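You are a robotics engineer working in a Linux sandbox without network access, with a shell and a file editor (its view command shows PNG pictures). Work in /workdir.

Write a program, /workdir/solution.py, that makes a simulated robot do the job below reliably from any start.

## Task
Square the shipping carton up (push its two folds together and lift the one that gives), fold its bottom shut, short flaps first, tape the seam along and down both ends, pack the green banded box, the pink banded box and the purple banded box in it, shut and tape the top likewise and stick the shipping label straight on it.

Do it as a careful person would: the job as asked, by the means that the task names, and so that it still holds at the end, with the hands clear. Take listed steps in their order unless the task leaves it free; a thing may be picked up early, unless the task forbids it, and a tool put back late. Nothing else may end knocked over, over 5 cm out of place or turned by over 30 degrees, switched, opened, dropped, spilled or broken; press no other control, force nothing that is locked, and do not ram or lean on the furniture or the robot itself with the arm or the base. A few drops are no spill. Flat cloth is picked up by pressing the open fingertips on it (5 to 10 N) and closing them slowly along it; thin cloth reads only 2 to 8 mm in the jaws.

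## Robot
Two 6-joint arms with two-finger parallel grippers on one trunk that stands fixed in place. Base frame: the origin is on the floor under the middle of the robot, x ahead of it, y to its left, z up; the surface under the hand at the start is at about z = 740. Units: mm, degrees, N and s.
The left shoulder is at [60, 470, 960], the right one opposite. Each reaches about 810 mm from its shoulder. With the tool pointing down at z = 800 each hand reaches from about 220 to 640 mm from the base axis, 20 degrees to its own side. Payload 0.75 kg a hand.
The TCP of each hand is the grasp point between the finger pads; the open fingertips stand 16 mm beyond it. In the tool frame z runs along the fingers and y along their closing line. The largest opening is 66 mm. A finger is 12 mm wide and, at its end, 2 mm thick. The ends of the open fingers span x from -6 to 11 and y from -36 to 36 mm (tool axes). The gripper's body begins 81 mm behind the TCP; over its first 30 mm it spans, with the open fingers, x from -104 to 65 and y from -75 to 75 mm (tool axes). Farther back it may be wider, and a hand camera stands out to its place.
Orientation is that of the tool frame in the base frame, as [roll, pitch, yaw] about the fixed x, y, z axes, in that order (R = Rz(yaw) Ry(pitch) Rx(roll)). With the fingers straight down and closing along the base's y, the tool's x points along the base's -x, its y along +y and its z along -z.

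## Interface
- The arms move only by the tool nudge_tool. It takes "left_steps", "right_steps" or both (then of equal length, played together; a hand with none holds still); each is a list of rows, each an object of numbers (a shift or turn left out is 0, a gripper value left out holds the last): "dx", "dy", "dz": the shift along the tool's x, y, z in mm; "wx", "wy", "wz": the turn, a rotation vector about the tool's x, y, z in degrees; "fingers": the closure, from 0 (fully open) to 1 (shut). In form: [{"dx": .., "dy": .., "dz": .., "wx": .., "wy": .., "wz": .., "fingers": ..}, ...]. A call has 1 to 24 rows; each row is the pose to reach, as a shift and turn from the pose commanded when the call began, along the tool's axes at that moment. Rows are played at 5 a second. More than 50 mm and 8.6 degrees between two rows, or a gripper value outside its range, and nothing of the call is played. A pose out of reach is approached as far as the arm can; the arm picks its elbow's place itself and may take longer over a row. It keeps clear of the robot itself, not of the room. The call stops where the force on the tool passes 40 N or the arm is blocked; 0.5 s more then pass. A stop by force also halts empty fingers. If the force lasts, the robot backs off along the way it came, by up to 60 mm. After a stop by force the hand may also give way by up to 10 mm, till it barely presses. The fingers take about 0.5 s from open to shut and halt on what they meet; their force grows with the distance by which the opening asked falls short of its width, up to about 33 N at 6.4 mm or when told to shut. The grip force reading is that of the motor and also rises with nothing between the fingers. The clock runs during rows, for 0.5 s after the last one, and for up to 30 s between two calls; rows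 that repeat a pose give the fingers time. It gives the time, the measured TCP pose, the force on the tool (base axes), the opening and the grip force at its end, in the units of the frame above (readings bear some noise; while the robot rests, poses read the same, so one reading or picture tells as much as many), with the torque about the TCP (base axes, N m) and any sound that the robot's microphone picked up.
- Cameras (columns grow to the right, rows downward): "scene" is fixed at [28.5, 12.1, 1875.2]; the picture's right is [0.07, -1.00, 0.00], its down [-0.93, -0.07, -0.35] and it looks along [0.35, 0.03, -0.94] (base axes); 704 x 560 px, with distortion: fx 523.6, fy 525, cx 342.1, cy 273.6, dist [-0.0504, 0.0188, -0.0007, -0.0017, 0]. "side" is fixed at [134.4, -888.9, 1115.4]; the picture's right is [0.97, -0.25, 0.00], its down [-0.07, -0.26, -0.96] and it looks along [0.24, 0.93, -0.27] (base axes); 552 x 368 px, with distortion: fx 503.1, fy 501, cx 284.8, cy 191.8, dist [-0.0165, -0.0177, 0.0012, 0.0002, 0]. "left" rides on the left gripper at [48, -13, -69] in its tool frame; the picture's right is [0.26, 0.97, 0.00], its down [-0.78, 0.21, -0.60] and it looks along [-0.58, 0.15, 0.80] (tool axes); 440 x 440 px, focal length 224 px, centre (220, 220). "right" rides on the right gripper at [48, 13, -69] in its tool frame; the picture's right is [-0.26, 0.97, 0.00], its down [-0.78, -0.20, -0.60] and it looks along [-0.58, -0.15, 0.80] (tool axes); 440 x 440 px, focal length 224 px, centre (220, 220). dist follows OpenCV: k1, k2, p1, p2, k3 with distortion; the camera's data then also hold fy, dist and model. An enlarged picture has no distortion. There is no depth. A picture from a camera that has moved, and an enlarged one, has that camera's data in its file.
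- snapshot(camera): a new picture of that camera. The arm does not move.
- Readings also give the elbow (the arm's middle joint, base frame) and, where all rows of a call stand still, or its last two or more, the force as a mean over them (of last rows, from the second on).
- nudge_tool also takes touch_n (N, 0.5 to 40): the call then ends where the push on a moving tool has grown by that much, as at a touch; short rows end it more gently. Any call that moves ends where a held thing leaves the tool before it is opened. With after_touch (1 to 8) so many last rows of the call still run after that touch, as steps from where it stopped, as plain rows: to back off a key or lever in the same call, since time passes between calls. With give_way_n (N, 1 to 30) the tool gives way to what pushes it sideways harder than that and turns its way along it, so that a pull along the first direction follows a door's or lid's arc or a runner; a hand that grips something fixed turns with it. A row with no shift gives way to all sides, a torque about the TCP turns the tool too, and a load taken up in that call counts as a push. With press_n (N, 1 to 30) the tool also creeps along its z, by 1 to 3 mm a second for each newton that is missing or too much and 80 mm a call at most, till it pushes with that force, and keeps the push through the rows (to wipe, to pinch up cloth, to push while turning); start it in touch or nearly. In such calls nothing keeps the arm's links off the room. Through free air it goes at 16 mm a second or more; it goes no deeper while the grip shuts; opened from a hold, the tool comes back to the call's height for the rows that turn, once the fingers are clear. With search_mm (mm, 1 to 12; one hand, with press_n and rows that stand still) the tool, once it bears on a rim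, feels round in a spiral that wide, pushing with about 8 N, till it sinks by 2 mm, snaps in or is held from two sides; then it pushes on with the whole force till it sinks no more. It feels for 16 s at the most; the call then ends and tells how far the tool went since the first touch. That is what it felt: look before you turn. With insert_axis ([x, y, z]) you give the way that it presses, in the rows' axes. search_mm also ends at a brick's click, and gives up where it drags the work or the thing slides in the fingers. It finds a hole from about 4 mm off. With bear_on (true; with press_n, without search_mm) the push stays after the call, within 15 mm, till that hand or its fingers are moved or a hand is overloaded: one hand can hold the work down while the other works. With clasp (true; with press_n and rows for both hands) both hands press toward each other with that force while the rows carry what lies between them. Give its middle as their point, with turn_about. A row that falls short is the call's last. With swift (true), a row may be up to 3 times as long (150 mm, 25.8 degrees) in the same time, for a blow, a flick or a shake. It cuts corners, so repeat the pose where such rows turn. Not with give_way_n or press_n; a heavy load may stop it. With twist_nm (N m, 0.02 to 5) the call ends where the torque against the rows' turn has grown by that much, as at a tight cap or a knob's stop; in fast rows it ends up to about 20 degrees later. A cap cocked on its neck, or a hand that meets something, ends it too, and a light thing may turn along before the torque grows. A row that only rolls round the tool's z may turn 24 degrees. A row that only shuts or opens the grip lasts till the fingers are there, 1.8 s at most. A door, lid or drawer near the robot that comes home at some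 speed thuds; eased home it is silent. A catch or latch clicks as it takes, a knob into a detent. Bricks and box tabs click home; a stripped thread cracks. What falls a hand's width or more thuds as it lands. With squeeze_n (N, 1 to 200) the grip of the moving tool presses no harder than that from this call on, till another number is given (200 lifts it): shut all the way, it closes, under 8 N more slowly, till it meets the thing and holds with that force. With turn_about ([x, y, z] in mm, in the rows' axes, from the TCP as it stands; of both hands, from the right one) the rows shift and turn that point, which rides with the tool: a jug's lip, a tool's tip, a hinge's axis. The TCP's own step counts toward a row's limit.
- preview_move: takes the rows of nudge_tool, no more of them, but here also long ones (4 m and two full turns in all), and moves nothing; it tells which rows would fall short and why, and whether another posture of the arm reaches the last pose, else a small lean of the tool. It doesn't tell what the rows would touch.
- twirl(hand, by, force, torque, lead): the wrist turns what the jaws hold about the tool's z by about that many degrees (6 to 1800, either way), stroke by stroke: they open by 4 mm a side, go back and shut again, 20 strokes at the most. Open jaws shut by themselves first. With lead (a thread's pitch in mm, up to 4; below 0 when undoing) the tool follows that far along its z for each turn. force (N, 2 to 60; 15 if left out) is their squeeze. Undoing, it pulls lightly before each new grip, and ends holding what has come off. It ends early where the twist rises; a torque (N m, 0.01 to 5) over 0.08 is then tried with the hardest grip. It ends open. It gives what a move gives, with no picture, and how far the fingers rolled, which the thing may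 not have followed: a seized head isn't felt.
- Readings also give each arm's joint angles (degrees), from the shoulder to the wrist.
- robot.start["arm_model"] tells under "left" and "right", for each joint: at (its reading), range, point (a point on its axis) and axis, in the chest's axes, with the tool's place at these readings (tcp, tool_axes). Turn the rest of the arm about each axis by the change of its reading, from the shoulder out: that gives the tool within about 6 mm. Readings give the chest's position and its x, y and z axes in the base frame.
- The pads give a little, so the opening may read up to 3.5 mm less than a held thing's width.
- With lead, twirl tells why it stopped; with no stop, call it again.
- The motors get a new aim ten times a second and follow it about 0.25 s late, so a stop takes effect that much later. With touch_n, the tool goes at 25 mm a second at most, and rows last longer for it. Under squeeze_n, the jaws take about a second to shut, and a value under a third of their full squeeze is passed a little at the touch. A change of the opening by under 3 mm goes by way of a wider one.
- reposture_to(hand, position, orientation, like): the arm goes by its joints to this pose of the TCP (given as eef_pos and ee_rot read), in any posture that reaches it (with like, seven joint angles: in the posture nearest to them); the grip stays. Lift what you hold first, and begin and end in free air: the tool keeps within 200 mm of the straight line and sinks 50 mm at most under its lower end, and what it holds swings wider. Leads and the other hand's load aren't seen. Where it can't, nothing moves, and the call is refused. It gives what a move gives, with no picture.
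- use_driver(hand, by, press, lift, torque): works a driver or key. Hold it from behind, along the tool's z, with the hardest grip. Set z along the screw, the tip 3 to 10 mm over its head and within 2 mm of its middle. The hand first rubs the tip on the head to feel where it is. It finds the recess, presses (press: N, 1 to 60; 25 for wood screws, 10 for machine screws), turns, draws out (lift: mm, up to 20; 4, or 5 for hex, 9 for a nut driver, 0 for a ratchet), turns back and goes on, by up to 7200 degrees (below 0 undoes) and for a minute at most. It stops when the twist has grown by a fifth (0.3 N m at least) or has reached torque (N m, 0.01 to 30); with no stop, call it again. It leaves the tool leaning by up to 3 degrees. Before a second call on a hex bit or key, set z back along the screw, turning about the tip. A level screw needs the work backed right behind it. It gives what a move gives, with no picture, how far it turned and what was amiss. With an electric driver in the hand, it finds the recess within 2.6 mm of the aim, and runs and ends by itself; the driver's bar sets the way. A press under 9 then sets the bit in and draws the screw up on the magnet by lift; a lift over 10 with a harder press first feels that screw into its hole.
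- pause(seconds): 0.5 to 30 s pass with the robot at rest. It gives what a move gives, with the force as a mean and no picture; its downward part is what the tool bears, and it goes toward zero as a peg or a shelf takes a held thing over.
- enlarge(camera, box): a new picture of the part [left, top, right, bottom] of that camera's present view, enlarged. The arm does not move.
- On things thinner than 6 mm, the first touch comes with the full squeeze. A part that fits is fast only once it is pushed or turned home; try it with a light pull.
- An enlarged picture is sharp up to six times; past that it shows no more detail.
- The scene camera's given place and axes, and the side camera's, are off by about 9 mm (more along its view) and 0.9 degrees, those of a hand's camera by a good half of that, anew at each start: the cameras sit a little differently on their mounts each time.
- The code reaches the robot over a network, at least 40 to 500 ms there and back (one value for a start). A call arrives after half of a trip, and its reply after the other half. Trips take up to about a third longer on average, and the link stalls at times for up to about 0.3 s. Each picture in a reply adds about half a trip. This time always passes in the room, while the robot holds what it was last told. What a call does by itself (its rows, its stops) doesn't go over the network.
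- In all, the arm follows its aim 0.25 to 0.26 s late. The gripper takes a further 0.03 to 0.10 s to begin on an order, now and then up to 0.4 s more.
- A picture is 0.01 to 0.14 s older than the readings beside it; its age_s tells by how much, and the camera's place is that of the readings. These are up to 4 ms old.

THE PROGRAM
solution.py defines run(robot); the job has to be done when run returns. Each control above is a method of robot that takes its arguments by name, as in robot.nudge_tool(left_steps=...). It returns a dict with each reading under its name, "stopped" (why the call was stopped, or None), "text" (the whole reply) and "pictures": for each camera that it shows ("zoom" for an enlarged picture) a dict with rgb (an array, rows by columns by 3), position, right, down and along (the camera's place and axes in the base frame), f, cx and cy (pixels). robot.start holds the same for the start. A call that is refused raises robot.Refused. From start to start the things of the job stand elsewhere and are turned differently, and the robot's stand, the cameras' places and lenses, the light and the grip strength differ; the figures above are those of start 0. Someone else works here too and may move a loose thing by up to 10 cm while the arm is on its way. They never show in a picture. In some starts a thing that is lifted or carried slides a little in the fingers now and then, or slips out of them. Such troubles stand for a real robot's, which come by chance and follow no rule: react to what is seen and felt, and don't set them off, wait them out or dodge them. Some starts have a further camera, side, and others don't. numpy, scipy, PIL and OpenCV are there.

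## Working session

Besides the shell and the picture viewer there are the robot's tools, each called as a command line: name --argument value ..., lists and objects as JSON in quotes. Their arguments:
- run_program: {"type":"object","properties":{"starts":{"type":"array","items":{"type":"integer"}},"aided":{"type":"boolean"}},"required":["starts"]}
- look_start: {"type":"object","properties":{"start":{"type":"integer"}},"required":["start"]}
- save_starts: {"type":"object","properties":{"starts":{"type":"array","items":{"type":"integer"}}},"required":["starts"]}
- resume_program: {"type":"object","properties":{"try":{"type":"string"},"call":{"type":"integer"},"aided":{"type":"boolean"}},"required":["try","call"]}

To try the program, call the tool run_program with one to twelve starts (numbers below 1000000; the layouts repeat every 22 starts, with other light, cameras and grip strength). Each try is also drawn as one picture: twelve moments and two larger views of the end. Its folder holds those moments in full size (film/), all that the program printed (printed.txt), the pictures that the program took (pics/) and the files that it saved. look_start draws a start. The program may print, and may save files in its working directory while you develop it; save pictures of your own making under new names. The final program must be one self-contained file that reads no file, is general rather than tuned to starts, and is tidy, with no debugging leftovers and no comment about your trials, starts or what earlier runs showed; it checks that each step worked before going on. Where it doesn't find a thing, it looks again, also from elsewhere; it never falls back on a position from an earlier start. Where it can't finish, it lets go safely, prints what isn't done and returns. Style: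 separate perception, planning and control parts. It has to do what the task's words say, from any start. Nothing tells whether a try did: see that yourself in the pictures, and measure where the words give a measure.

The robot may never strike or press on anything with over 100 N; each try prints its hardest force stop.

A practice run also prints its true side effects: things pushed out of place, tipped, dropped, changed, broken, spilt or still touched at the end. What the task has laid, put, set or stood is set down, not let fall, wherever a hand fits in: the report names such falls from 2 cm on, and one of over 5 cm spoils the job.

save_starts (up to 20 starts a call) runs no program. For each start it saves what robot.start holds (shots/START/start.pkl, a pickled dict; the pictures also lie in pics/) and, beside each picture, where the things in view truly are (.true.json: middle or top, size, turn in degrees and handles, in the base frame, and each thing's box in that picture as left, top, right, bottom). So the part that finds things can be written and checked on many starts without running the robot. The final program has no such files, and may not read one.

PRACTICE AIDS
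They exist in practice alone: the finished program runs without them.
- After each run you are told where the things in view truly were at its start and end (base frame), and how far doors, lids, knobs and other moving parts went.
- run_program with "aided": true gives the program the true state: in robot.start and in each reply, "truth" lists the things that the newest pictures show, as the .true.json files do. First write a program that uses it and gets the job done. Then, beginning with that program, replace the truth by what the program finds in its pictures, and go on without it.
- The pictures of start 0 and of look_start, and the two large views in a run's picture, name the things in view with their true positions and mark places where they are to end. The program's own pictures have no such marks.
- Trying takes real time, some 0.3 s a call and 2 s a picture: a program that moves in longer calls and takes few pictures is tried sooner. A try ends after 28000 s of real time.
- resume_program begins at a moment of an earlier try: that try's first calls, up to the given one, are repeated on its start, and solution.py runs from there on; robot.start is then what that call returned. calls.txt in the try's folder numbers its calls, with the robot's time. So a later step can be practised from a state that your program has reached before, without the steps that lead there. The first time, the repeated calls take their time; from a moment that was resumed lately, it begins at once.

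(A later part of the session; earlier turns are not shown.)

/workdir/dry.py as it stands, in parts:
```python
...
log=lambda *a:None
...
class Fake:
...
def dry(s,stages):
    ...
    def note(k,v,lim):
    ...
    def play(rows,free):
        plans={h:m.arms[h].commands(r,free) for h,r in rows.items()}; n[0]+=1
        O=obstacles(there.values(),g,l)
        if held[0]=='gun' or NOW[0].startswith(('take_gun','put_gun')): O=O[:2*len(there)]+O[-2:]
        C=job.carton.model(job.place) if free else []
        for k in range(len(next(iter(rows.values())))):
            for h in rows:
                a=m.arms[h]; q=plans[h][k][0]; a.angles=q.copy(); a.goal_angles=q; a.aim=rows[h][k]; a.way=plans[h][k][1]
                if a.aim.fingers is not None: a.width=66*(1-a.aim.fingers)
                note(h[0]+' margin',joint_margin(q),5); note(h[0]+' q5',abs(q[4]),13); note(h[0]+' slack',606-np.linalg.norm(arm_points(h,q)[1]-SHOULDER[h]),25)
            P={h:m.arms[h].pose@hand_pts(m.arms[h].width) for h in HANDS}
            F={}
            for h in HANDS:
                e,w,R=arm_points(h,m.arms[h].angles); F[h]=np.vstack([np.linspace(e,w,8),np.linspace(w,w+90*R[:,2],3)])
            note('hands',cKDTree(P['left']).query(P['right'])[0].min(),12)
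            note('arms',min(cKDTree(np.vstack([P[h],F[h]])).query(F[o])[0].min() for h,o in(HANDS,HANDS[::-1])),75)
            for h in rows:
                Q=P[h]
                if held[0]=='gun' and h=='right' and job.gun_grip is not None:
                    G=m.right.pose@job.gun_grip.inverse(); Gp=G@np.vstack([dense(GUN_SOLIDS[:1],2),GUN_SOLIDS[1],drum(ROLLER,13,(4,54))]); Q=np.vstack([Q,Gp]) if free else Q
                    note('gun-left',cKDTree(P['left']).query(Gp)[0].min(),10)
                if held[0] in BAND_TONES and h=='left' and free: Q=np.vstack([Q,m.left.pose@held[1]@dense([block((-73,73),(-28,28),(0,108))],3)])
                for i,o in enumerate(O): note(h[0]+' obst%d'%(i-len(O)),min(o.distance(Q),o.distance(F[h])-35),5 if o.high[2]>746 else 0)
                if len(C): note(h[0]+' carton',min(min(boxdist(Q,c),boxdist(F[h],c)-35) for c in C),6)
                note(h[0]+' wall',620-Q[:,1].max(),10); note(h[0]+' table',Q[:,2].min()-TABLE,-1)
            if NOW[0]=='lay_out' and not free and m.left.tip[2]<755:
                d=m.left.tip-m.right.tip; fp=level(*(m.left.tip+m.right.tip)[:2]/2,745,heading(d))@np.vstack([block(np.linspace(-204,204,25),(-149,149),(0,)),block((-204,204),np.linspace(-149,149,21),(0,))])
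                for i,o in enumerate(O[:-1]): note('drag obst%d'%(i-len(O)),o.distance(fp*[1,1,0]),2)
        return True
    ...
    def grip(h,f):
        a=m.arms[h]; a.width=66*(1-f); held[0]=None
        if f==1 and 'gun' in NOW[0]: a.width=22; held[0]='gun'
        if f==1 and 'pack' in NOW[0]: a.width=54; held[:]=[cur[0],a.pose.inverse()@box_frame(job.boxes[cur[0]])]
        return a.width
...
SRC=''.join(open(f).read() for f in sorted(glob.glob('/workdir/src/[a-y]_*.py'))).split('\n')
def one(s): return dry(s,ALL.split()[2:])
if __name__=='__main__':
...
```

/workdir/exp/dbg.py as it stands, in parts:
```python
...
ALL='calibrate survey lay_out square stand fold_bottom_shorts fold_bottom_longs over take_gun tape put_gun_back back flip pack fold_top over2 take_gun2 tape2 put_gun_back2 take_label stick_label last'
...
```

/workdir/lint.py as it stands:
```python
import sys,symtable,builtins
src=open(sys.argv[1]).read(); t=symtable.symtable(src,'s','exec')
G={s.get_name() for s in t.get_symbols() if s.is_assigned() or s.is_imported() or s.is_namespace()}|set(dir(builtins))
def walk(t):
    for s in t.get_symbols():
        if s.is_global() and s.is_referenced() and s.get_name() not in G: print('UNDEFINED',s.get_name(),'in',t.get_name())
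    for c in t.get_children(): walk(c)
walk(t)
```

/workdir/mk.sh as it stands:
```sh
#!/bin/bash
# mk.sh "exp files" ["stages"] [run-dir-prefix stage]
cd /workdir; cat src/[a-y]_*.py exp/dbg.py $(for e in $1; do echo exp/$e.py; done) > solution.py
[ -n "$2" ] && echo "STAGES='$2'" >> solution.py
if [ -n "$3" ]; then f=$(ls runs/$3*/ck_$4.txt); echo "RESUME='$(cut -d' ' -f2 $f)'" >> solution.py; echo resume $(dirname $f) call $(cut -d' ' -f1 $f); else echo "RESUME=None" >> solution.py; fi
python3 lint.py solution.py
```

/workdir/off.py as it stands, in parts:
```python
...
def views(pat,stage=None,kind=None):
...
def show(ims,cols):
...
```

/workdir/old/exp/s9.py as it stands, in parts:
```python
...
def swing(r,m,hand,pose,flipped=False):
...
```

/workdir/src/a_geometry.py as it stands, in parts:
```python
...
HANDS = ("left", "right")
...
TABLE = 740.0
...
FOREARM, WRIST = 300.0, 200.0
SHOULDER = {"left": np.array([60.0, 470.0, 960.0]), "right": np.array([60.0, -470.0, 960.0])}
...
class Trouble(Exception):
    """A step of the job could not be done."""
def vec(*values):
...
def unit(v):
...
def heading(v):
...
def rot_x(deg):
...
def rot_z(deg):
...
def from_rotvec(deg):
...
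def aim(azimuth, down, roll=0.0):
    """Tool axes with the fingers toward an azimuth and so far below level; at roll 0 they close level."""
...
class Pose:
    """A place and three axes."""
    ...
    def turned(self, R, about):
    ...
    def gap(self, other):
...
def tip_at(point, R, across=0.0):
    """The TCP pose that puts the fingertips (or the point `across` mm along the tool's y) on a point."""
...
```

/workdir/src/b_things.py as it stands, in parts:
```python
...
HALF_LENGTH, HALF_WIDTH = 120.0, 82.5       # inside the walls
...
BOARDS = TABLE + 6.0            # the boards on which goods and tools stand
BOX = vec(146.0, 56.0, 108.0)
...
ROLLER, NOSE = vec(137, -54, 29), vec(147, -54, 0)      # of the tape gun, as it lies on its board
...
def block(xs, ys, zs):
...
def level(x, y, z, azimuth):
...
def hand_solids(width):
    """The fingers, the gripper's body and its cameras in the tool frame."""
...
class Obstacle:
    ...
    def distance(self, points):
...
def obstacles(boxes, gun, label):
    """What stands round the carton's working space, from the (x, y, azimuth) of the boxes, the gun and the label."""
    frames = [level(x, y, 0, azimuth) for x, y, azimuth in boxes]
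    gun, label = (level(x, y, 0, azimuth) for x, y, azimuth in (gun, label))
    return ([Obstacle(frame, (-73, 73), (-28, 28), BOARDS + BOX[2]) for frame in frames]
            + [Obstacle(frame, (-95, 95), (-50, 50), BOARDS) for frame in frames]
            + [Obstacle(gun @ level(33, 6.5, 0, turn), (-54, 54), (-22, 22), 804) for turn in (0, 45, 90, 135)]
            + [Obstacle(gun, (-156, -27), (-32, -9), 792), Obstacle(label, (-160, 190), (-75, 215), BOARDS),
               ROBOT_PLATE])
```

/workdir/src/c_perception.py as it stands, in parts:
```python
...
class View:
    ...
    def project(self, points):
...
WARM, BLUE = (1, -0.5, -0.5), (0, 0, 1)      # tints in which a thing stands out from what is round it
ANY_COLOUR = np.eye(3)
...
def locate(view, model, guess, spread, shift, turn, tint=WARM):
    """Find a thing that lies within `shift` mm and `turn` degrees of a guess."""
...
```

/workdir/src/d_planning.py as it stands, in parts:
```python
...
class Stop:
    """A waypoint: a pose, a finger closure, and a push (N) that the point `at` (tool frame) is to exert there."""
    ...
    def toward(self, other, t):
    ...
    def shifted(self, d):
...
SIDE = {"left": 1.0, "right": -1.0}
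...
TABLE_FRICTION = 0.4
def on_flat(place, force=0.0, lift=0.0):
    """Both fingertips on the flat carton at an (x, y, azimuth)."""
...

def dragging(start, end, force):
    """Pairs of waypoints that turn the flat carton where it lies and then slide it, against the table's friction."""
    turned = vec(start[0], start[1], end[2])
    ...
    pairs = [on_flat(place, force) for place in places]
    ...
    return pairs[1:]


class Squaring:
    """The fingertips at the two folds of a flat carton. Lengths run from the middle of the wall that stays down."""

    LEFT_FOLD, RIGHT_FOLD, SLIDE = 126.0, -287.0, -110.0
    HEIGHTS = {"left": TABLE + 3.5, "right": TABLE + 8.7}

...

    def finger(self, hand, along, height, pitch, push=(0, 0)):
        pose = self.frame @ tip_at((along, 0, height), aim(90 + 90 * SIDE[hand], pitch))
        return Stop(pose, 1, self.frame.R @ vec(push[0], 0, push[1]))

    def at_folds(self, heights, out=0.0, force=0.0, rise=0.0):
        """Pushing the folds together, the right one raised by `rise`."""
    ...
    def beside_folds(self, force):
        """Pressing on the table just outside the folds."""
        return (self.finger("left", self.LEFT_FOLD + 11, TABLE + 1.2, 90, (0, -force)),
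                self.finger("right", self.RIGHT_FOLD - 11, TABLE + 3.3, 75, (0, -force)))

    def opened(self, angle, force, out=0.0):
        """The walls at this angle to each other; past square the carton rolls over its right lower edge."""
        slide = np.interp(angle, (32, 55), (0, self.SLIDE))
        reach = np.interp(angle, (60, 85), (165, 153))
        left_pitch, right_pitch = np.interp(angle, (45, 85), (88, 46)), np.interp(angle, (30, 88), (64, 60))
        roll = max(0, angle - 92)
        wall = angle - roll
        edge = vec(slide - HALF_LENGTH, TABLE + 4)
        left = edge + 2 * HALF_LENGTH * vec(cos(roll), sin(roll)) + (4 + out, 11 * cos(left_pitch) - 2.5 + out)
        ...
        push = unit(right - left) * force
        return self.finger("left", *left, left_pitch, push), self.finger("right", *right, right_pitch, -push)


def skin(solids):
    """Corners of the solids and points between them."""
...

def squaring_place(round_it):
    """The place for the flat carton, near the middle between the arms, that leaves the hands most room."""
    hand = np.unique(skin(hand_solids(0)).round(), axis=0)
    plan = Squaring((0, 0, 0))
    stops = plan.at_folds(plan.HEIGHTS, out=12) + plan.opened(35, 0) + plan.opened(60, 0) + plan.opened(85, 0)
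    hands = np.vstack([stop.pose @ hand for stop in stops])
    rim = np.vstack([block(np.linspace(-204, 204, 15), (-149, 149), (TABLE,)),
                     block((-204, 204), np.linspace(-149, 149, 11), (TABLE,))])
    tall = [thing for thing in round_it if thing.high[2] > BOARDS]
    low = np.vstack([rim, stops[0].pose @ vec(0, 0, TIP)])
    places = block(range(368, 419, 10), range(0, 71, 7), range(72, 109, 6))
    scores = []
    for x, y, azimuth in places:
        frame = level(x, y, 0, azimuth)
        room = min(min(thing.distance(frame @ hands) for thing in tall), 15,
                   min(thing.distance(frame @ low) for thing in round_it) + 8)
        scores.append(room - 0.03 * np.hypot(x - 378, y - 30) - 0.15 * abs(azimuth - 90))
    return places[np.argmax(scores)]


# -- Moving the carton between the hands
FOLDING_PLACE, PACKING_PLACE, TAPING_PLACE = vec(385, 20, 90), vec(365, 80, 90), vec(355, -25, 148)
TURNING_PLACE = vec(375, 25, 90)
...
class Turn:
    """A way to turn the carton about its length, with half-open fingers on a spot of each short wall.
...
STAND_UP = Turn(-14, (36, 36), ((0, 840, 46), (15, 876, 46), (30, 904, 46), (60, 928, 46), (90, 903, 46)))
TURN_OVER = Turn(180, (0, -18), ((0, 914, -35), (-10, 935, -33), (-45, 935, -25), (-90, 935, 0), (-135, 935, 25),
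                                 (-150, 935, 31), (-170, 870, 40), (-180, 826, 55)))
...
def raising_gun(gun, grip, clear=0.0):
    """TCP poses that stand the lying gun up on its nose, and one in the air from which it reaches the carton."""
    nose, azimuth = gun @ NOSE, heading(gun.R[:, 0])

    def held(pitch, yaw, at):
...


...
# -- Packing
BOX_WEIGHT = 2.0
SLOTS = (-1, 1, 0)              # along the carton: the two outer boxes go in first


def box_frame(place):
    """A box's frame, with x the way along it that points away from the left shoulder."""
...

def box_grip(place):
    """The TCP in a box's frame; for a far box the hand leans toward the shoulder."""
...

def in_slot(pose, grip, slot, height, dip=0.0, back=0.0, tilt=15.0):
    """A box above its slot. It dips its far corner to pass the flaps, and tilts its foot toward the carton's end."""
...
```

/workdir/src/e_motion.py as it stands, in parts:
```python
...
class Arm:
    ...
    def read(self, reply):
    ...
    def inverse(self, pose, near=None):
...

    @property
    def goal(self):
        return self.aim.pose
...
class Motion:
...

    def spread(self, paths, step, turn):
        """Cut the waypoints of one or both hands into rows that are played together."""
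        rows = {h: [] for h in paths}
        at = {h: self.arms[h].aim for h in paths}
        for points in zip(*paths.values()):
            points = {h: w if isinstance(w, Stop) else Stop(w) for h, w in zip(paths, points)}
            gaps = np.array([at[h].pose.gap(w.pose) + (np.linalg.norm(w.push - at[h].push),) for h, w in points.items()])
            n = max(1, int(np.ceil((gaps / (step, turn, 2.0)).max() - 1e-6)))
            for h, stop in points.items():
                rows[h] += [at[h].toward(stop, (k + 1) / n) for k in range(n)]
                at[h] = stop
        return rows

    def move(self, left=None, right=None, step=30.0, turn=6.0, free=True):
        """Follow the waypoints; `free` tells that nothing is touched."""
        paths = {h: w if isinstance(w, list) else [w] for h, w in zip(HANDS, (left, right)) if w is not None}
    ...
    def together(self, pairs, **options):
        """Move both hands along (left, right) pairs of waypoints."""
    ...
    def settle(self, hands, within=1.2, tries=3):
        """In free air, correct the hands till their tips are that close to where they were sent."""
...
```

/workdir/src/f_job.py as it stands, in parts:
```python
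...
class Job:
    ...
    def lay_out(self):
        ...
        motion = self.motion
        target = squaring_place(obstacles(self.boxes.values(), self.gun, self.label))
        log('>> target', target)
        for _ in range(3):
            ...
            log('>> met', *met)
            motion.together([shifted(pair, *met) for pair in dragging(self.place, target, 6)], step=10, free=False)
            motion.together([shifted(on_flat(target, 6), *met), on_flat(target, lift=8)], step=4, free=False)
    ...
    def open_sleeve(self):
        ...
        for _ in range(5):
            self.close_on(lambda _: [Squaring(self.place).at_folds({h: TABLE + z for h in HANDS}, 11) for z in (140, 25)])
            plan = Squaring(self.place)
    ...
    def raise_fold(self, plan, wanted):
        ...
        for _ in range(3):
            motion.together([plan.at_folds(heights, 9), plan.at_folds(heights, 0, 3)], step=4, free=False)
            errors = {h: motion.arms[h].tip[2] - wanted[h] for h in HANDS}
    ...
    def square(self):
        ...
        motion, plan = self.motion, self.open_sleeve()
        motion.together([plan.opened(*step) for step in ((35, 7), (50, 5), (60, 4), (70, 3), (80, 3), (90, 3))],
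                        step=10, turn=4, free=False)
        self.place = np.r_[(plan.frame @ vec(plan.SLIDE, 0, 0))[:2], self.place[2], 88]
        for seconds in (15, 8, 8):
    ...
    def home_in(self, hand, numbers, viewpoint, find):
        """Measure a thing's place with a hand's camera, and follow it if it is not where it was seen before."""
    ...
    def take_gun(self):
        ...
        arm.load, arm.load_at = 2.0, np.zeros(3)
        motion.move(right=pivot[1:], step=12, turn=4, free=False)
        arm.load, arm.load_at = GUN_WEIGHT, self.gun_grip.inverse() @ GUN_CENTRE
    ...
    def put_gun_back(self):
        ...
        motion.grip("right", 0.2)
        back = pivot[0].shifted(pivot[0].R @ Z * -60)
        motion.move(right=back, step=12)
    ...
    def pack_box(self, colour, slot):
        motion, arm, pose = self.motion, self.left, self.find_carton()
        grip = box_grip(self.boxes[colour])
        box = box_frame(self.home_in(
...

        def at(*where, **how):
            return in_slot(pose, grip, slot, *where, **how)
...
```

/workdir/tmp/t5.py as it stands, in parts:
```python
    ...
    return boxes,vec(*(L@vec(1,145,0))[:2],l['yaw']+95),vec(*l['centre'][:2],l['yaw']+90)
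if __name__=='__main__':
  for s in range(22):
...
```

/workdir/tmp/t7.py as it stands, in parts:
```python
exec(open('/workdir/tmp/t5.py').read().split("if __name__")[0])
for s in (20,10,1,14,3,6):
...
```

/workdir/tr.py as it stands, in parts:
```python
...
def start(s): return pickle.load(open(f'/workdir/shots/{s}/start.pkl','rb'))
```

View /workdir/tmp/v.png

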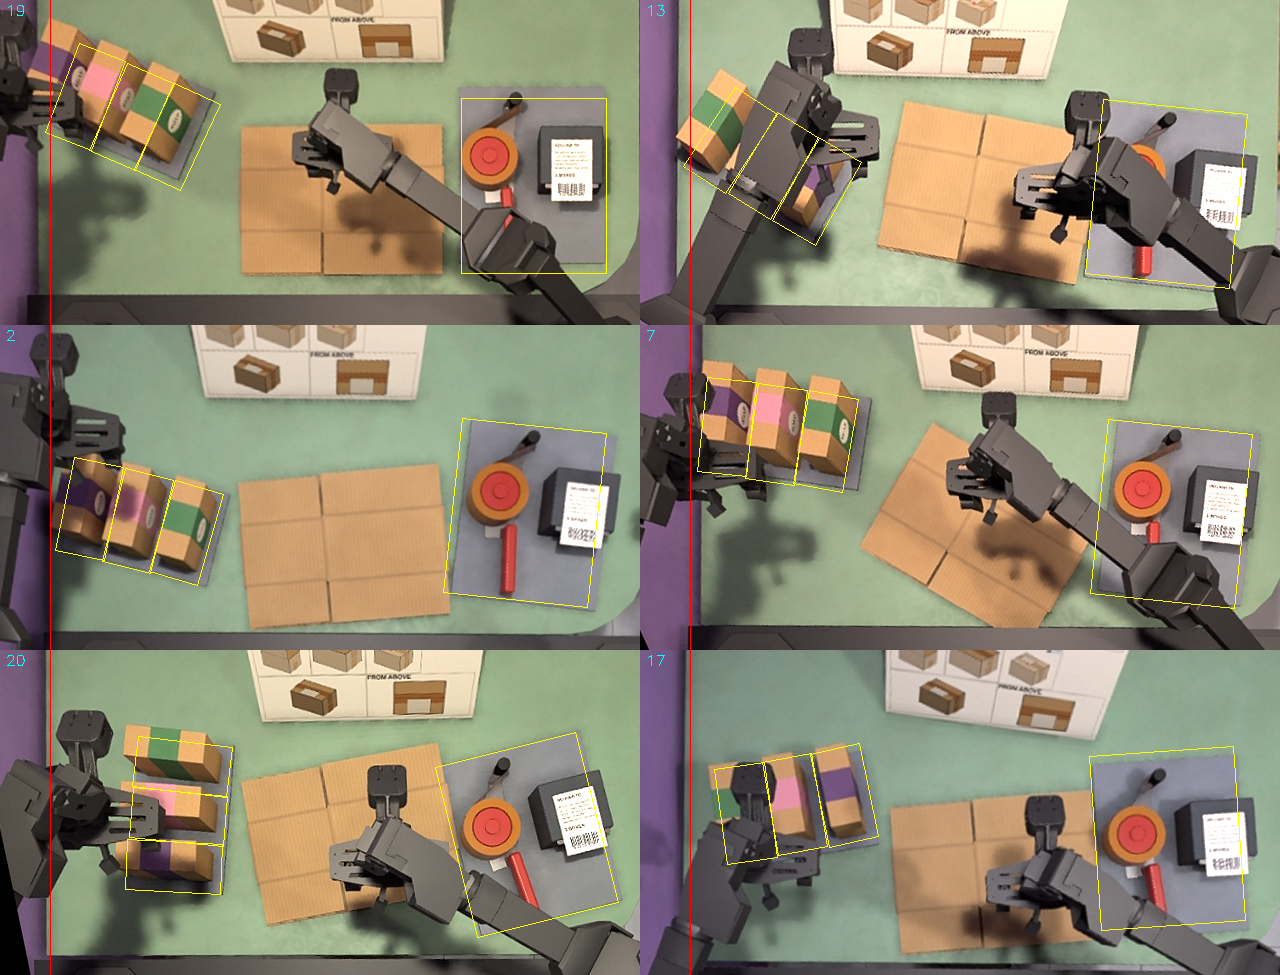

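```bash
cd /workdir && python3 - <<'EOF'
p='src/d_planning.py'; s=open(p).read()
# drag with a via point
a=s.index('def dragging('); b=s.index('class Squaring')
s=s[:a]+'''FLAT_RIM = np.vstack([block(np.linspace(-204, 204, 25), (-149, 149), (TABLE,)),
                      block((-204, 204), np.linspace(-149, 149, 19), (TABLE,))])


def flat_room(places, round_it):
    """How far the flat carton stays from the things round it, at each of these (x, y, azimuth)."""
    rims = np.array([level(x, y, 0, azimuth) @ FLAT_RIM for x, y, azimuth in places])
    return np.min([thing.distance(rims) for thing in round_it], axis=0)


def dragging(start, end, round_it, force):
    """Pairs of waypoints that slide the flat carton past the things round it, against the table's friction."""
    def route(via):
        return np.vstack([np.linspace(start[:3], via, 5), np.linspace(via, end, 5)[1:]])

    def merit(places):
        length = np.linalg.norm(np.diff(places, axis=0) * (1, 1, 2.5), axis=1).sum()
        return np.minimum(flat_room(places, round_it), 8).sum() - 0.05 * length
    vias = (start[:3] + end) / 2 + block(range(-40, 41, 20), range(-40, 41, 20), (-12, -6, 0, 6, 12))
    pairs = [on_flat(place, force) for place in max(map(route, vias), key=merit)]
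    for before, after in zip(pairs, pairs[1:]):
        for a, b in zip(before, after):
            way = b.pose.p - a.pose.p
            b.push += TABLE_FRICTION * force * way / (np.linalg.norm(way) + 1)
    return pairs[1:]


'''+s[b:]
s=s.replace("LEFT_FOLD, RIGHT_FOLD, SLIDE = 126.0, -287.0, -110.0","LEFT_FOLD, RIGHT_FOLD = 126.0, -287.0\n    END = vec(378, -10, 90)             # where the carton is slid to while it opens")
s=s.replace('''    def finger(self, hand, along, height, pitch, push=(0, 0)):
        pose = self.frame @ tip_at((along, 0, height), aim(90 + 90 * SIDE[hand], pitch))
        return Stop(pose, 1, self.frame.R @ vec(push[0], 0, push[1]))
''','''    def finger(self, hand, along, height, pitch, push=(0, 0), slid=0.0):
        frame = self.frame.toward(level(*self.END[:2], 0, self.END[2]), slid)
        pose = frame @ tip_at((along, 0, height), aim(90 + 90 * SIDE[hand], pitch))
        return Stop(pose, 1, frame.R @ vec(push[0], 0, push[1]))
''')
s=s.replace("slide = np.interp(angle, (32, 55), (0, self.SLIDE))","slid = np.interp(angle, (35, 62), (0, 1))")
s=s.replace("edge = vec(slide - HALF_LENGTH, TABLE + 4)","edge = vec(-HALF_LENGTH, TABLE + 4)")
s=s.replace('''return self.finger("left", *left, left_pitch, push), self.finger("right", *right, right_pitch, -push)''','''return self.finger("left", *left, left_pitch, push, slid), self.finger("right", *right, right_pitch, -push, slid)''')
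s=s.replace("np.interp(angle, (45, 85), (88, 46))","np.interp(angle, (40, 75), (88, 46))")
a=s.index('def squaring_place('); b=s.index('# -- Moving the carton')
s=s[:a]+'''def squaring_place(round_it):
    """The place for the flat carton, near the middle between the arms, that leaves it and the hands most room."""
    hand = np.unique(skin(hand_solids(0)).round(), axis=0)
    plan = Squaring((0, 0, 0))
    left, right = (stop.pose @ hand for stop in plan.at_folds(plan.HEIGHTS, out=9))
    tall = [thing for thing in round_it if thing.high[2] > BOARDS]
    places = block(range(358, 429, 10), range(0, 71, 5), range(72, 109, 6))

    def room(points):
        points = np.array([level(x, y, 0, azimuth) @ points for x, y, azimuth in places])
        return np.min([thing.distance(points) for thing in tall], axis=0)
    tightest = np.min([room(left) + 6, room(right) + 4, flat_room(places, round_it) + 2], axis=0)
    offside = 0.03 * np.hypot(places[:, 0] - 378, places[:, 1] - 30) + 0.1 * abs(places[:, 2] - 90)
    return places[np.argmax(np.minimum(tightest, 16) - offside)]


'''+s[b:]
s=s.replace("self.LEFT_FOLD + 11,","self.LEFT_FOLD + 9,").replace("self.RIGHT_FOLD - 11,","self.RIGHT_FOLD - 9,")
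s=s.replace("vec(365, 80, 90)","vec(360, 95, 90)")
s=s.replace("Turn(180, (0, -18), ((0, 914, -35), (-10, 935, -33), (-45, 935, -25)","Turn(180, (0, -28), ((0, 914, -43), (-10, 935, -40), (-45, 935, -25)")
s=s.replace('''    nose, azimuth = gun @ NOSE, heading(gun.R[:, 0])
''','''    gun = gun.turned(rot_z(min(0, 10 - heading(gun.R[:, 0]))), gun.p)       # keeps the wrist from going straight
    nose, azimuth = gun @ NOSE, heading(gun.R[:, 0])
''')
a=s.index('def box_grip('); b=s.index('def in_slot(')
s=s[:a]+'''def box_grasp(box):
    """The TCP on a standing box; the hand leans a little where the arm would be stretched or near the wall."""
    def strain(pose):
        reach = np.linalg.norm(pose @ (Z * -WRIST) - SHOULDER["left"])
        return max(reach - 585, 0) + max((pose @ np.vstack(hand_solids(66)))[:, 1].max() - 618, 0)
    poses = [box @ Pose(BOX_GRIP.p, rot_x(lean) @ BOX_GRIP.R) for lean in sorted(range(-8, 9), key=abs)]
    return min(poses, key=strain)


def eased(hand, pose):
    """A pose, leant toward the shoulder about the TCP as far as it takes to leave the elbow bent."""
    axis = unit(np.cross(pose.p - SHOULDER[hand], Z))
    for lean in range(0, 40, 2):
        leant = pose.turned(from_rotvec(axis * lean), pose.p)
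        if np.linalg.norm(leant @ (Z * -WRIST) - SHOULDER[hand]) < 580:
            break
    return leant


'''+s[b:]
s=s.replace("BOX_WEIGHT = 2.0\n","BOX_WEIGHT = 2.0\nBOX_GRIP = Pose((14, 0, 102), aim(0, 74))       # the TCP in a box's frame\n")
open(p,'w').write(s)

p='src/f_job.py'; s=open(p).read()
s=s.replace('''        target = squaring_place(obstacles(self.boxes.values(), self.gun, self.label))
''','''        round_it = obstacles(self.boxes.values(), self.gun, self.label)
        target = squaring_place(round_it)
''').replace("dragging(self.place, target, 6)","dragging(self.place, target, round_it, 6)")
s=s.replace("for h in HANDS}, 11)","for h in HANDS}, 9)").replace("plan.at_folds(heights, 9)","plan.at_folds(heights, 8)")
s=s.replace("np.r_[(plan.frame @ vec(plan.SLIDE, 0, 0))[:2], self.place[2], 88]","np.r_[plan.END, 88]")
s=s.replace("((35, 7), (50, 5), (60, 4), (70, 3), (80, 3), (90, 3))","((35, 7), (44, 6), (53, 5), (62, 4), (75, 3), (90, 3))")
a=s.index('        grip = box_grip('); b=s.index('        def at(*where')
s=s[:a]+'''
        def above(numbers, height):
            return eased("left", box_grasp(box_frame(numbers)).shifted(Z * height))
        found = self.home_in("left", self.boxes[colour], lambda numbers: Stop(above(numbers, 70), 0),
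                             lambda view, numbers: locate(view, box_model, numbers, (10, 10, 3), 21, 4, ANY_COLOUR))
        grasp, grip = box_grasp(box_frame(found)), BOX_GRIP
        motion.move(left=grasp.shifted(grasp.R @ Y * (grasp.R[2, 1] * 35) + Z * 35))
        motion.settle(["left"])
        motion.move(left=grasp, step=8)
        motion.settle(["left"], 2, 1)
        width = motion.grip("left", 1)
        log('>> box width', width)
        if not 48 < width < 60:
            raise Trouble("the %s banded box was missed" % colour)
        arm.load, arm.load_at = BOX_WEIGHT, grip.inverse() @ (Z * BOX[2] / 2)
        motion.move(left=[above(found, 20), above(found, 130)], step=20, free=False)

'''+s[b:]
s=s.replace("grasp.shifted(grasp.R @ Y * (grasp.R[2, 1] * 35) + Z * 35)","grasp.shifted((Z - grasp.R @ Y * grasp.R[2, 1]) * 35)")
s=s.replace("pivot[0].R @ Z * -60","pivot[0].R @ Z * -48").replace("motion.move(right=pivot[1:], step=12","motion.move(right=pivot, step=12")
open(p,'w').write(s)

p='src/e_motion.py'; s=open(p).read()
a=s.index('    def spread('); b=s.index('    def move(')
s=s[:a]+'''    def spread(self, paths, step, turn):
        """Cut the waypoints of one or both hands into rows that are played together."""
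        rows = {h: [] for h in paths}
        at = {h: self.arms[h].aim for h in paths}
        for points in zip(*paths.values()):
            points = {h: w if isinstance(w, Stop) else Stop(w) for h, w in zip(paths, points)}
            gaps = np.array([at[h].pose.gap(w.pose) + (np.linalg.norm(w.push - at[h].push),
                                                       self.arms[h].swing(at[h].pose, w.pose)) for h, w in points.items()])
            n = max(1, int(np.ceil((gaps / (step, turn, 2.0, 14.0)).max() - 1e-6)))
            for h, stop in points.items():
                rows[h] += [at[h].toward(stop, (k + 1) / n) for k in range(n)]
                at[h] = stop
        return rows

'''+s[b:]
s=s.replace('''    @property
    def goal(self):''','''    def swing(self, start, end):
        """The most that a joint turns between two poses."""
        first = self.inverse(start)
        last = None if first is None else self.inverse(end, first)
        return 0.0 if last is None else np.abs(last - first).max()

    @property
    def goal(self):''')
open(p,'w').write(s)
s=open('dry.py').read()
s=s.replace("a.pose.inverse()@box_frame(job.boxes[cur[0]])","BOX_GRIP.inverse()").replace("note(h[0]+' wall',620-Q[:,1].max(),10)","note(h[0]+' wall',620-Q[:,1].max(),0)")
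s=s.replace("def one(s): return dry(s,ALL.split()[2:])","def one(s): return dry(s,ALL.split()[2:int(os.environ.get('N',99))])")
open('dry.py','w').write(s)
EOF
OMP_NUM_THREADS=1 OPENBLAS_NUM_THREADS=1 N=15 python3 dry.py
```

```text
start r slack n14 2@4 4@3 6@7 6@14 | 
lay_out drag obst-2 n9 -15@8 -13@18 -10@11 -10@13 | met = motion.bear(**named(on_flat(self.place, 7))).values()
lay_out drag obst-5 n1 -2@11 | met = motion.bear(**named(on_flat(self.place, 7))).values()
lay_out drag obst-6 n1 1@11 | met = motion.bear(**named(on_flat(self.place, 7))).values()
square l obst-11 n3 -7@20 0@3 1@8 | motion.together([plan.opened(*step) for step in ((35, 7), (4
square l obst-12 n1 -8@20 | outcome = self.raise_fold(plan, wanted)
square l obst-13 n2 -1@2 1@5 | motion.together([plan.opened(*step) for step in ((35, 7), (4
square l obst-8 n1 -3@20 | outcome = self.raise_fold(plan, wanted)
square l obst-9 n1 -6@20 | met = motion.bear(**named(plan.beside_folds(8)))
square r obst-2 n7 -7@8 -7@9 -7@13 -6@6 | met = motion.bear(**named(plan.beside_folds(8)))
square r obst-4 n9 -4@20 4@2 4@3 4@5 | met = motion.bear(**named(plan.beside_folds(8)))
square r obst-5 n1 4@20 | met = motion.bear(**named(plan.beside_folds(8)))
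square r obst-6 n1 0@8 | met = motion.bear(**named(plan.beside_folds(8)))
square r obst-7 n9 -3@8 -1@17 0@2 1@20 | met = motion.bear(**named(plan.beside_folds(8)))
fold_bottom_longs l carton n22 5@0 5@1 5@2 5@3 | motion.together([shifted(clear, along * 150 + Z * 30, along 
fold_bottom_longs r carton n22 5@0 5@1 5@2 5@3 | motion.together([shifted(clear, along * 150 + Z * 30, along 
take_gun r obst-1 n1 1@10 | motion.move(right=pivot, step=12, turn=4, free=False)
take_gun r q5 n3 8@20 10@10 12@1 | motion.move(right=(gun @ GUN_GRIP).shifted(Z * 50))
put_gun_back r obst-1 n1 1@10 | motion.move(right=[pivot[0].shifted(Z * -2)] * 2, free=False
put_gun_back r q5 n2 12@1 13@20 | motion.move(right=pivot[::-1], step=12, turn=4, free=False)
flip l obst-11 n4 2@3 2@8 2@9 2@20 | motion.together([turn.hands(end, -1, force, lift=-3), turn.h
flip l obst-13 n4 2@2 3@15 4@5 4@6 | motion.together([turn.hands(end, -1, force, lift=-3), turn.h
pack l carton n22 -2@0 -2@1 -2@2 -2@3 | motion.move(left=[back, back.shifted(Z * 120)], step=12)
pack l slack n2 19@0 20@18 | motion.move(left=grasp.shifted((Z - grasp.R @ Y * grasp.R[2,
pack l wall n1 -5@19 | motion.move(left=grasp, step=8)
fold_top l carton n22 -1@0 -1@1 -1@2 -1@3 | motion.together([shifted(clear, along * 150 + Z * 30, along 
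fold_top r carton n22 -1@0 -1@1 -1@2 -1@3 | motion.together([shifted(clear, along * 150 + Z * 30, along 
```

```bash
cd /workdir && ls runs | tail -4; cat > tmp/t8.py <<'EOF'
exec(open('/workdir/tmp/t5.py').read().split("if __name__")[0])
ims=[]
for d in views('05[345]*','collect','scene'):
    if d['args'][0][1]>0: continue
    v=d['view']; l=locate(v, label_model, (440, -410, 0), (20, 20, 5), 140, 32, BLUE).numbers; L=level(l[0],l[1],746,l[2])
    xs,ys=np.meshgrid(np.arange(230,-200,-1.),np.arange(300,-100,-1.),indexing='ij')
    uv=v.project(L@np.stack([xs,ys,xs*0],-1)).astype('f'); im=cv2.convertScaleAbs(cv2.remap(d['pic']['rgb'][...,::-1].copy(),uv,None,cv2.INTER_CUBIC),alpha=1.4)
    cv2.rectangle(im,(300-215,230-190),(375,390),(0,255,255)); cv2.putText(im,d['name'],(5,15),0,.5,(255,255,0)); ims.append(im)
show(ims,3)
EOF
python3 tmp/t8.py
```

```text
051_start14
053_start0
053_start11
053_start14
```

View /workdir/tmp/v.png

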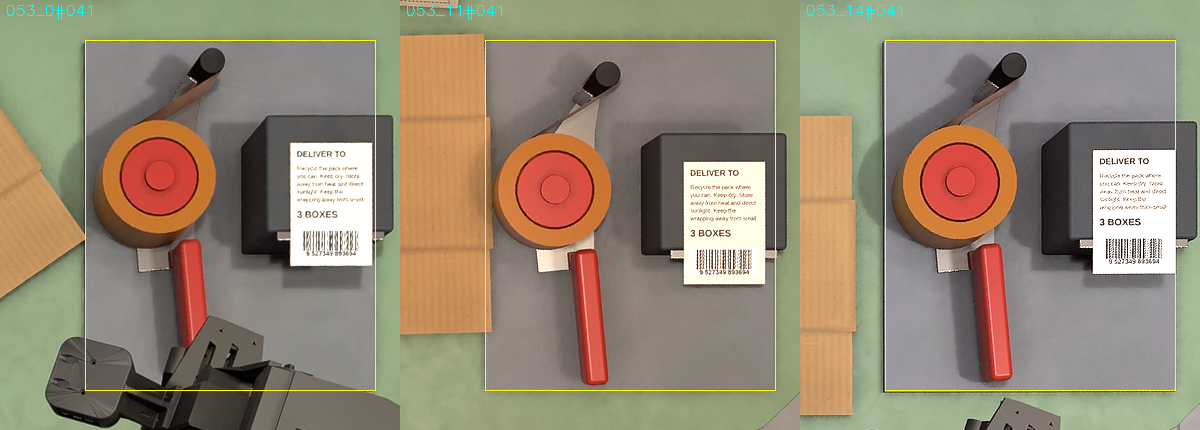

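```bash
cd /workdir && sed -i 's/(-160, 190), (-75, 215)/(-160, 190), (-75, 209)/' src/b_things.py && ./mk.sh ""
```

```text
(no output)
```

run_program --starts '[14,0,20,8]' --aided true

```text
start 14: the program ran to its end; ended at 195 s after 96 calls; force stops 0; side effects: none; picture: runs/054_start14/film.png
truly, at the start (base frame, mm): shipping carton middle [378.0, 113.0, 742.0], turned -90.0 degrees; green banded box middle [517.0, 448.0, 800.0], turned 81.0 degrees; shipping carton inside top [319.0, 113.0, 826.0], turned -90.0 degrees; pink banded box middle [418.0, 461.0, 800.0], turned 83.0 degrees; purple banded box middle [319.0, 473.0, 800.0], turned 85.0 degrees; shipping label middle [413.0, -417.0, 821.0], turned -90.0 degrees; shipping carton back bottom flap middle [271.0, -52.0, 751.0], turned to 0.0 degrees (shut 90.0, open 0.0); shipping carton back wall middle [378.0, -52.0, 751.0], turned to 178.0 degrees (shut 90.0, open 0.0); shipping carton right bottom flap middle [275.0, -90.0, 745.0], turned to -0.0 degrees (shut 90.0, open 0.0); shipping carton front bottom flap middle [271.0, 113.0, 742.0], turned to 0.0 degrees (shut 90.0, open 0.0); goods board middle [418.0, 461.0, 743.0], turned 83.0 degrees; shipping carton left bottom flap middle [275.0, 151.0, 749.0], turned to 0.0 degrees (shut 90.0, open 0.0); shipping carton right wall middle [378.0, -90.0, 745.0], turned to 2.0 degrees (shut 90.0, open 0.0); shipping carton left wall middle [378.0, 150.0, 749.0], turned to 2.0 degrees (shut 90.0, open 0.0); shipping carton back top flap middle [485.0, -52.0, 751.0], turned to 0.0 degrees (shut 90.0, open 0.0); shipping carton front top flap middle [485.0, 113.0, 742.0], turned to 0.0 degrees (shut 90.0, open 0.0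)
truly, at the end (base frame, mm): shipping carton middle [410.0, 65.0, 742.0], turned -73.0 degrees; green banded box middle [517.0, 448.0, 800.0], turned 81.0 degrees; shipping carton inside top [354.0, 47.0, 826.0], turned -73.0 degrees; pink banded box middle [418.0, 461.0, 800.0], turned 83.0 degrees; purple banded box middle [319.0, 473.0, 800.0], turned 85.0 degrees; shipping label middle [413.0, -417.0, 821.0], turned -90.0 degrees; shipping carton left wall middle [381.0, 158.0, 823.0], turned to 72.7 degrees (shut 90.0, open 0.0); shipping carton left bottom flap middle [283.0, 127.0, 823.0], turned to 0.0 degrees (shut 90.0, open 0.0); shipping carton left top flap middle [479.0, 189.0, 823.0], turned to -1.2 degrees (shut 90.0, open 0.0); red tape gun middle [411.0, -275.0, 775.0], turned 5.0 degrees; label feeder middle [439.0, -417.0, 783.0], turned -90.0 degrees; shipping carton right bottom flap middle [355.0, -105.0, 822.0], turned to 0.5 degrees (shut 90.0, open 0.0); shipping carton back bottom flap middle [322.0, -13.0, 903.0], turned to 0.3 degrees (shut 90.0, open 0.0); tape gun board middle [428.0, -347.0, 743.0], turned -90.0 degrees; shipping carton back wall middle [424.0, 18.0, 903.0], turned to 107.3 degrees (shut 90.0, open 0.0); goods board middle [418.0, 461.0, 743.0], turned 83.0 degrees
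truly, parts that move: shipping carton back bottom flap turns from 90 (shut) to 0 (open) degrees: 0 at the start, 0 to 0.3 on the way, 0.3 at the end; shipping carton back wall turns from 90 (shut) to 0 (open) degrees: 178 at the start, 45 to 178 on the way, 107.3 at the end; shipping carton right bottom flap turns from 90 (shut) to 0 (open) degrees: -0 at the start, -0 to 0.6 on the way, 0.5 at the end; shipping carton front bottom flap turns from 90 (shut) to 0 (open) degrees: 0 at the start, 0 to 0.1 on the way, 0.1 at the end; shipping carton left bottom flap turns from 90 (shut) to 0 (open) degrees: 0 at the start, 0 to 0 on the way, 0 at the end; shipping carton right wall turns from 90 (shut) to 0 (open) degrees: 2 at the start, 2 to 135 on the way, 72.7 at the end; shipping carton left wall turns from 90 (shut) to 0 (open) degrees: 2 at the start, 2 to 135 on the way, 72.7 at the end; shipping carton back top flap turns from 90 (shut) to 0 (open) degrees: 0 at the start, 0 to 0 on the way, 0 at the end
TROUBLE in fold_bottom_shorts the carton is not to be seen as it should be

start 0: the program ran to its end; ended at 231 s after 113 calls; force stops 0; side effects: none; picture: runs/054_start0/film.png
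truly, at the start (base frame, mm): shipping carton middle [338.0, 125.0, 742.0], turned -53.0 degrees; green banded box middle [474.0, 477.0, 800.0], turned -113.0 degrees; shipping carton inside top [291.0, 90.0, 826.0], turned -53.0 degrees; pink banded box middle [567.0, 441.0, 800.0], turned -111.0 degrees; purple banded box middle [660.0, 405.0, 800.0], turned -109.0 degrees; shipping label middle [406.0, -404.0, 821.0], turned -88.0 degrees; shipping carton front bottom flap middle [253.0, 61.0, 742.0], turned to 0.0 degrees (shut 90.0, open 0.0); shipping carton left bottom flap middle [234.0, 93.0, 749.0], turned to 0.0 degrees (shut 90.0, open 0.0); shipping carton back bottom flap middle [352.0, -71.0, 751.0], turned to 0.0 degrees (shut 90.0, open 0.0); shipping carton left wall middle [316.0, 155.0, 749.0], turned to 2.0 degrees (shut 90.0, open 0.0); shipping carton back wall middle [437.0, -7.0, 751.0], turned to 178.0 degrees (shut 90.0, open 0.0); shipping carton right bottom flap middle [378.0, -99.0, 745.0], turned to -0.0 degrees (shut 90.0, open 0.0); shipping carton front top flap middle [424.0, 189.0, 742.0], turned to 0.0 degrees (shut 90.0, open 0.0); shipping carton left top flap middle [398.0, 217.0, 749.0], turned to 0.0 degrees (shut 90.0, open 0.0); shipping carton back top flap middle [522.0, 57.0, 751.0], turned to 0.0 degrees (shut 90.0, open 0.0); shipping carton right top flap middle [542.0, 24.0, 745.0], turned to -0.0 degrees (shut 90.0, open 0.0)
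truly, at the end (base frame, mm): shipping carton middle [368.0, 10.0, 888.0], turned -58.0 degrees; green banded box middle [474.0, 477.0, 800.0], turned -113.0 degrees; shipping carton inside top [439.0, 55.0, 947.0], turned -58.0 degrees; pink banded box middle [567.0, 441.0, 800.0], turned -111.0 degrees; purple banded box middle [660.0, 405.0, 800.0], turned -109.0 degrees; shipping label middle [406.0, -404.0, 821.0], turned -88.0 degrees; shipping carton left bottom flap middle [386.0, 129.0, 991.0], turned to 0.0 degrees (shut 90.0, open 0.0); shipping carton right bottom flap middle [514.0, -76.0, 991.0], turned to 1.4 degrees (shut 90.0, open 0.0); shipping carton left wall middle [386.0, 129.0, 888.0], turned to 68.3 degrees (shut 90.0, open 0.0); shipping carton right wall middle [515.0, -77.0, 888.0], turned to 68.3 degrees (shut 90.0, open 0.0); shipping carton back bottom flap middle [533.0, 42.0, 995.0], turned to 0.1 degrees (shut 90.0, open 0.0); shipping carton front bottom flap middle [368.0, 10.0, 995.0], turned to 0.1 degrees (shut 90.0, open 0.0); shipping carton back wall middle [533.0, 42.0, 888.0], turned to 111.7 degrees (shut 90.0, open 0.0); shipping carton left top flap middle [386.0, 130.0, 785.0], turned to -0.4 degrees (shut 90.0, open 0.0); shipping carton right top flap middle [515.0, -77.0, 785.0], turned to 0.0 degrees (shut 90.0, open 0.0); shipping carton front top flap middle [368.0, 10.0, 781.0], turned to 1.3 degrees (shut 90.0, open 0.0)
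truly, parts that move: shipping carton front bottom flap turns from 90 (shut) to 0 (open) degrees: 0 at the start, 0 to 0.1 on the way, 0.1 at the end; shipping carton left bottom flap turns from 90 (shut) to 0 (open) degrees: 0 at the start, 0 to 0 on the way, 0 at the end; shipping carton back bottom flap turns from 90 (shut) to 0 (open) degrees: 0 at the start, 0 to 0.1 on the way, 0.1 at the end; shipping carton left wall turns from 90 (shut) to 0 (open) degrees: 2 at the start, 2 to 135 on the way, 68.3 at the end; shipping carton back wall turns from 90 (shut) to 0 (open) degrees: 178 at the start, 45 to 178 on the way, 111.7 at the end; shipping carton right bottom flap turns from 90 (shut) to 0 (open) degrees: -0 at the start, -0 to 1.4 on the way, 1.4 at the end; shipping carton front top flap turns from 90 (shut) to 0 (open) degrees: 0 at the start, 0 to 4.1 on the way, 1.3 at the end; shipping carton left top flap turns from 90 (shut) to 0 (open) degrees: 0 at the start, -0.4 to 0 on the way, -0.4 at the end
TROUBLE in fold_bottom_shorts the right arm cannot reach [511. -41. 975.]

start 20: the program ran to its end; ended at 308 s after 143 calls; force stops 0; side effects: none; picture: runs/054_start20/film.png
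truly, at the start (base frame, mm): shipping carton middle [412.0, 102.0, 742.0], turned -80.0 degrees; green banded box middle [566.0, 355.0, 800.0], turned 83.0 degrees; shipping carton inside top [354.0, 92.0, 826.0], turned -80.0 degrees; pink banded box middle [466.0, 363.0, 800.0], turned 85.0 degrees; purple banded box middle [366.0, 372.0, 800.0], turned 87.0 degrees; shipping label middle [433.0, -405.0, 821.0], turned -76.0 degrees; shipping carton back bottom flap middle [336.0, -79.0, 752.0], turned to 0.0 degrees (shut 90.0, open 0.0); shipping carton right bottom flap middle [347.0, -115.0, 745.0], turned to -0.0 degrees (shut 90.0, open 0.0); shipping carton back wall middle [441.0, -60.0, 752.0], turned to 178.0 degrees (shut 90.0, open 0.0); shipping carton front bottom flap middle [307.0, 83.0, 742.0], turned to 0.0 degrees (shut 90.0, open 0.0); shipping carton left bottom flap middle [304.0, 121.0, 749.0], turned to 0.0 degrees (shut 90.0, open 0.0); red tape gun middle [397.0, -268.0, 775.0], turned 19.0 degrees; shipping carton left wall middle [405.0, 139.0, 749.0], turned to 2.0 degrees (shut 90.0, open 0.0); goods board middle [466.0, 363.0, 743.0], turned 85.0 degrees; shipping carton back top flap middle [546.0, -41.0, 752.0], turned to 0.0 degrees (shut 90.0, open 0.0); shipping carton front top flap middle [517.0, 121.0, 742.0], turned to 0.0 degrees (shut 90.0, open 0.0)
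truly, at the end (base frame, mm): green banded box middle [566.0, 355.0, 800.0], turned 83.0 degrees; shipping carton inside top [317.0, -8.0, 826.0], turned -89.0 degrees; pink banded box middle [466.0, 363.0, 800.0], turned 85.0 degrees; purple banded box middle [366.0, 372.0, 800.0], turned 87.0 degrees; shipping label middle [434.0, -408.0, 821.0], turned -76.0 degrees; shipping carton left wall middle [374.0, 116.0, 826.0], turned to 90.8 degrees (shut 90.0, open 0.0); shipping carton right wall middle [377.0, -128.0, 826.0], turned to 90.8 degrees (shut 90.0, open 0.0); shipping carton left top flap middle [476.0, 117.0, 826.0], turned to 0.0 degrees (shut 90.0, open 0.0); shipping carton left bottom flap middle [271.0, 115.0, 826.0], turned to 0.0 degrees (shut 90.0, open 0.0); shipping carton right top flap middle [479.0, -127.0, 826.0], turned to -0.1 degrees (shut 90.0, open 0.0); shipping carton right bottom flap middle [274.0, -129.0, 826.0], turned to -0.0 degrees (shut 90.0, open 0.0); shipping carton back wall middle [375.0, -5.0, 910.0], turned to 89.2 degrees (shut 90.0, open 0.0); red tape gun middle [384.0, -282.0, 775.0], turned 17.0 degrees; shipping carton back top flap middle [482.0, -3.0, 910.0], turned to 0.0 degrees (shut 90.0, open 0.0); shipping carton front top flap middle [482.0, -6.0, 742.0], turned to 0.1 degrees (shut 90.0, open 0.0); shipping carton back bottom flap middle [269.0, -6.0, 910.0], turned to 0.0 degrees (shut 90.0, open 0.0)
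truly, parts that move: shipping carton back bottom flap turns from 90 (shut) to 0 (open) degrees: 0 at the start, 0 to 0 on the way, 0 at the end; shipping carton right bottom flap turns from 90 (shut) to 0 (open) degrees: -0 at the start, -0 to -0 on the way, -0 at the end; shipping carton back wall turns from 90 (shut) to 0 (open) degrees: 178 at the start, 45 to 178 on the way, 89.2 at the end; shipping carton front bottom flap turns from 90 (shut) to 0 (open) degrees: 0 at the start, 0 to 0.2 on the way, 0.1 at the end; shipping carton left bottom flap turns from 90 (shut) to 0 (open) degrees: 0 at the start, 0 to 0 on the way, 0 at the end; shipping carton left wall turns from 90 (shut) to 0 (open) degrees: 2 at the start, 2 to 135 on the way, 90.8 at the end; shipping carton back top flap turns from 90 (shut) to 0 (open) degrees: 0 at the start, 0 to 0 on the way, 0 at the end; shipping carton front top flap turns from 90 (shut) to 0 (open) degrees: 0 at the start, 0 to 0.1 on the way, 0.1 at the end
TROUBLE in square the carton does not stay square

start 8: the program ran to its end; ended at 203 s after 97 calls; force stops 0; side effects: none; picture: runs/054_start8/film.png
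truly, at the start (base frame, mm): shipping carton middle [378.0, 106.0, 742.0], turned -77.0 degrees; green banded box middle [373.0, 530.0, 800.0], turned 168.0 degrees; shipping carton inside top [321.0, 93.0, 826.0], turned -77.0 degrees; pink banded box middle [356.0, 431.0, 800.0], turned 170.0 degrees; purple banded box middle [338.0, 333.0, 800.0], turned 172.0 degrees; shipping label middle [400.0, -409.0, 821.0], turned -91.0 degrees; label feeder middle [426.0, -410.0, 783.0], turned -91.0 degrees; goods board middle [356.0, 431.0, 743.0], turned 170.0 degrees; tape gun board middle [416.0, -339.0, 743.0], turned -91.0 degrees; red tape gun middle [400.0, -267.0, 775.0], turned 4.0 degrees; shipping carton left top flap middle [469.0, 166.0, 749.0], turned to 0.0 degrees (shut 90.0, open 0.0); shipping carton left wall middle [369.0, 143.0, 749.0], turned to 2.0 degrees (shut 90.0, open 0.0); shipping carton front top flap middle [481.0, 131.0, 742.0], turned to 0.0 degrees (shut 90.0, open 0.0); shipping carton left bottom flap middle [269.0, 120.0, 749.0], turned to 0.0 degrees (shut 90.0, open 0.0); shipping carton front bottom flap middle [274.0, 82.0, 742.0], turned to 0.0 degrees (shut 90.0, open 0.0)
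truly, at the end (base frame, mm): shipping carton middle [316.0, 6.0, 888.0], turned -66.0 degrees; green banded box middle [373.0, 530.0, 800.0], turned 168.0 degrees; shipping carton inside top [393.0, 40.0, 947.0], turned -66.0 degrees; pink banded box middle [356.0, 431.0, 800.0], turned 170.0 degrees; purple banded box middle [338.0, 333.0, 800.0], turned 172.0 degrees; shipping label middle [400.0, -409.0, 821.0], turned -91.0 degrees; shipping carton left bottom flap middle [352.0, 118.0, 991.0], turned to 1.4 degrees (shut 90.0, open 0.0); shipping carton right bottom flap middle [449.0, -103.0, 991.0], turned to 1.0 degrees (shut 90.0, open 0.0); shipping carton left wall middle [352.0, 119.0, 888.0], turned to 66.4 degrees (shut 90.0, open 0.0); shipping carton front bottom flap middle [316.0, 6.0, 995.0], turned to 0.0 degrees (shut 90.0, open 0.0); shipping carton right wall middle [449.0, -104.0, 888.0], turned to 66.4 degrees (shut 90.0, open 0.0); label feeder middle [426.0, -410.0, 783.0], turned -91.0 degrees; red tape gun middle [400.0, -267.0, 775.0], turned 4.0 degrees; shipping carton back bottom flap middle [485.0, 9.0, 995.0], turned to -0.0 degrees (shut 90.0, open 0.0); tape gun board middle [416.0, -339.0, 743.0], turned -91.0 degrees; shipping carton left top flap middle [352.0, 119.0, 785.0], turned to 0.0 degrees (shut 90.0, open 0.0)
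truly, parts that move: shipping carton left top flap turns from 90 (shut) to 0 (open) degrees: 0 at the start, 0 to 0 on the way, 0 at the end; shipping carton left wall turns from 90 (shut) to 0 (open) degrees: 2 at the start, 2 to 135 on the way, 66.4 at the end; shipping carton front top flap turns from 90 (shut) to 0 (open) degrees: 0 at the start, 0 to 0 on the way, 0 at the end; shipping carton left bottom flap turns from 90 (shut) to 0 (open) degrees: 0 at the start, 0 to 1.4 on the way, 1.4 at the end; shipping carton front bottom flap turns from 90 (shut) to 0 (open) degrees: 0 at the start, 0 to 0 on the way, 0 at the end; shipping carton right bottom flap turns from 90 (shut) to 0 (open) degrees: 0.4 at the start, 0.4 to 1.7 on the way, 1 at the end; shipping carton back bottom flap turns from 90 (shut) to 0 (open) degrees: -0 at the start, -1.5 to -0 on the way, -0 at the end; shipping carton back wall turns from 90 (shut) to 0 (open) degrees: 178 at the start, 45 to 178 on the way, 113.6 at the end
TROUBLE in fold_bottom_shorts the carton is not to be seen as it should be
```

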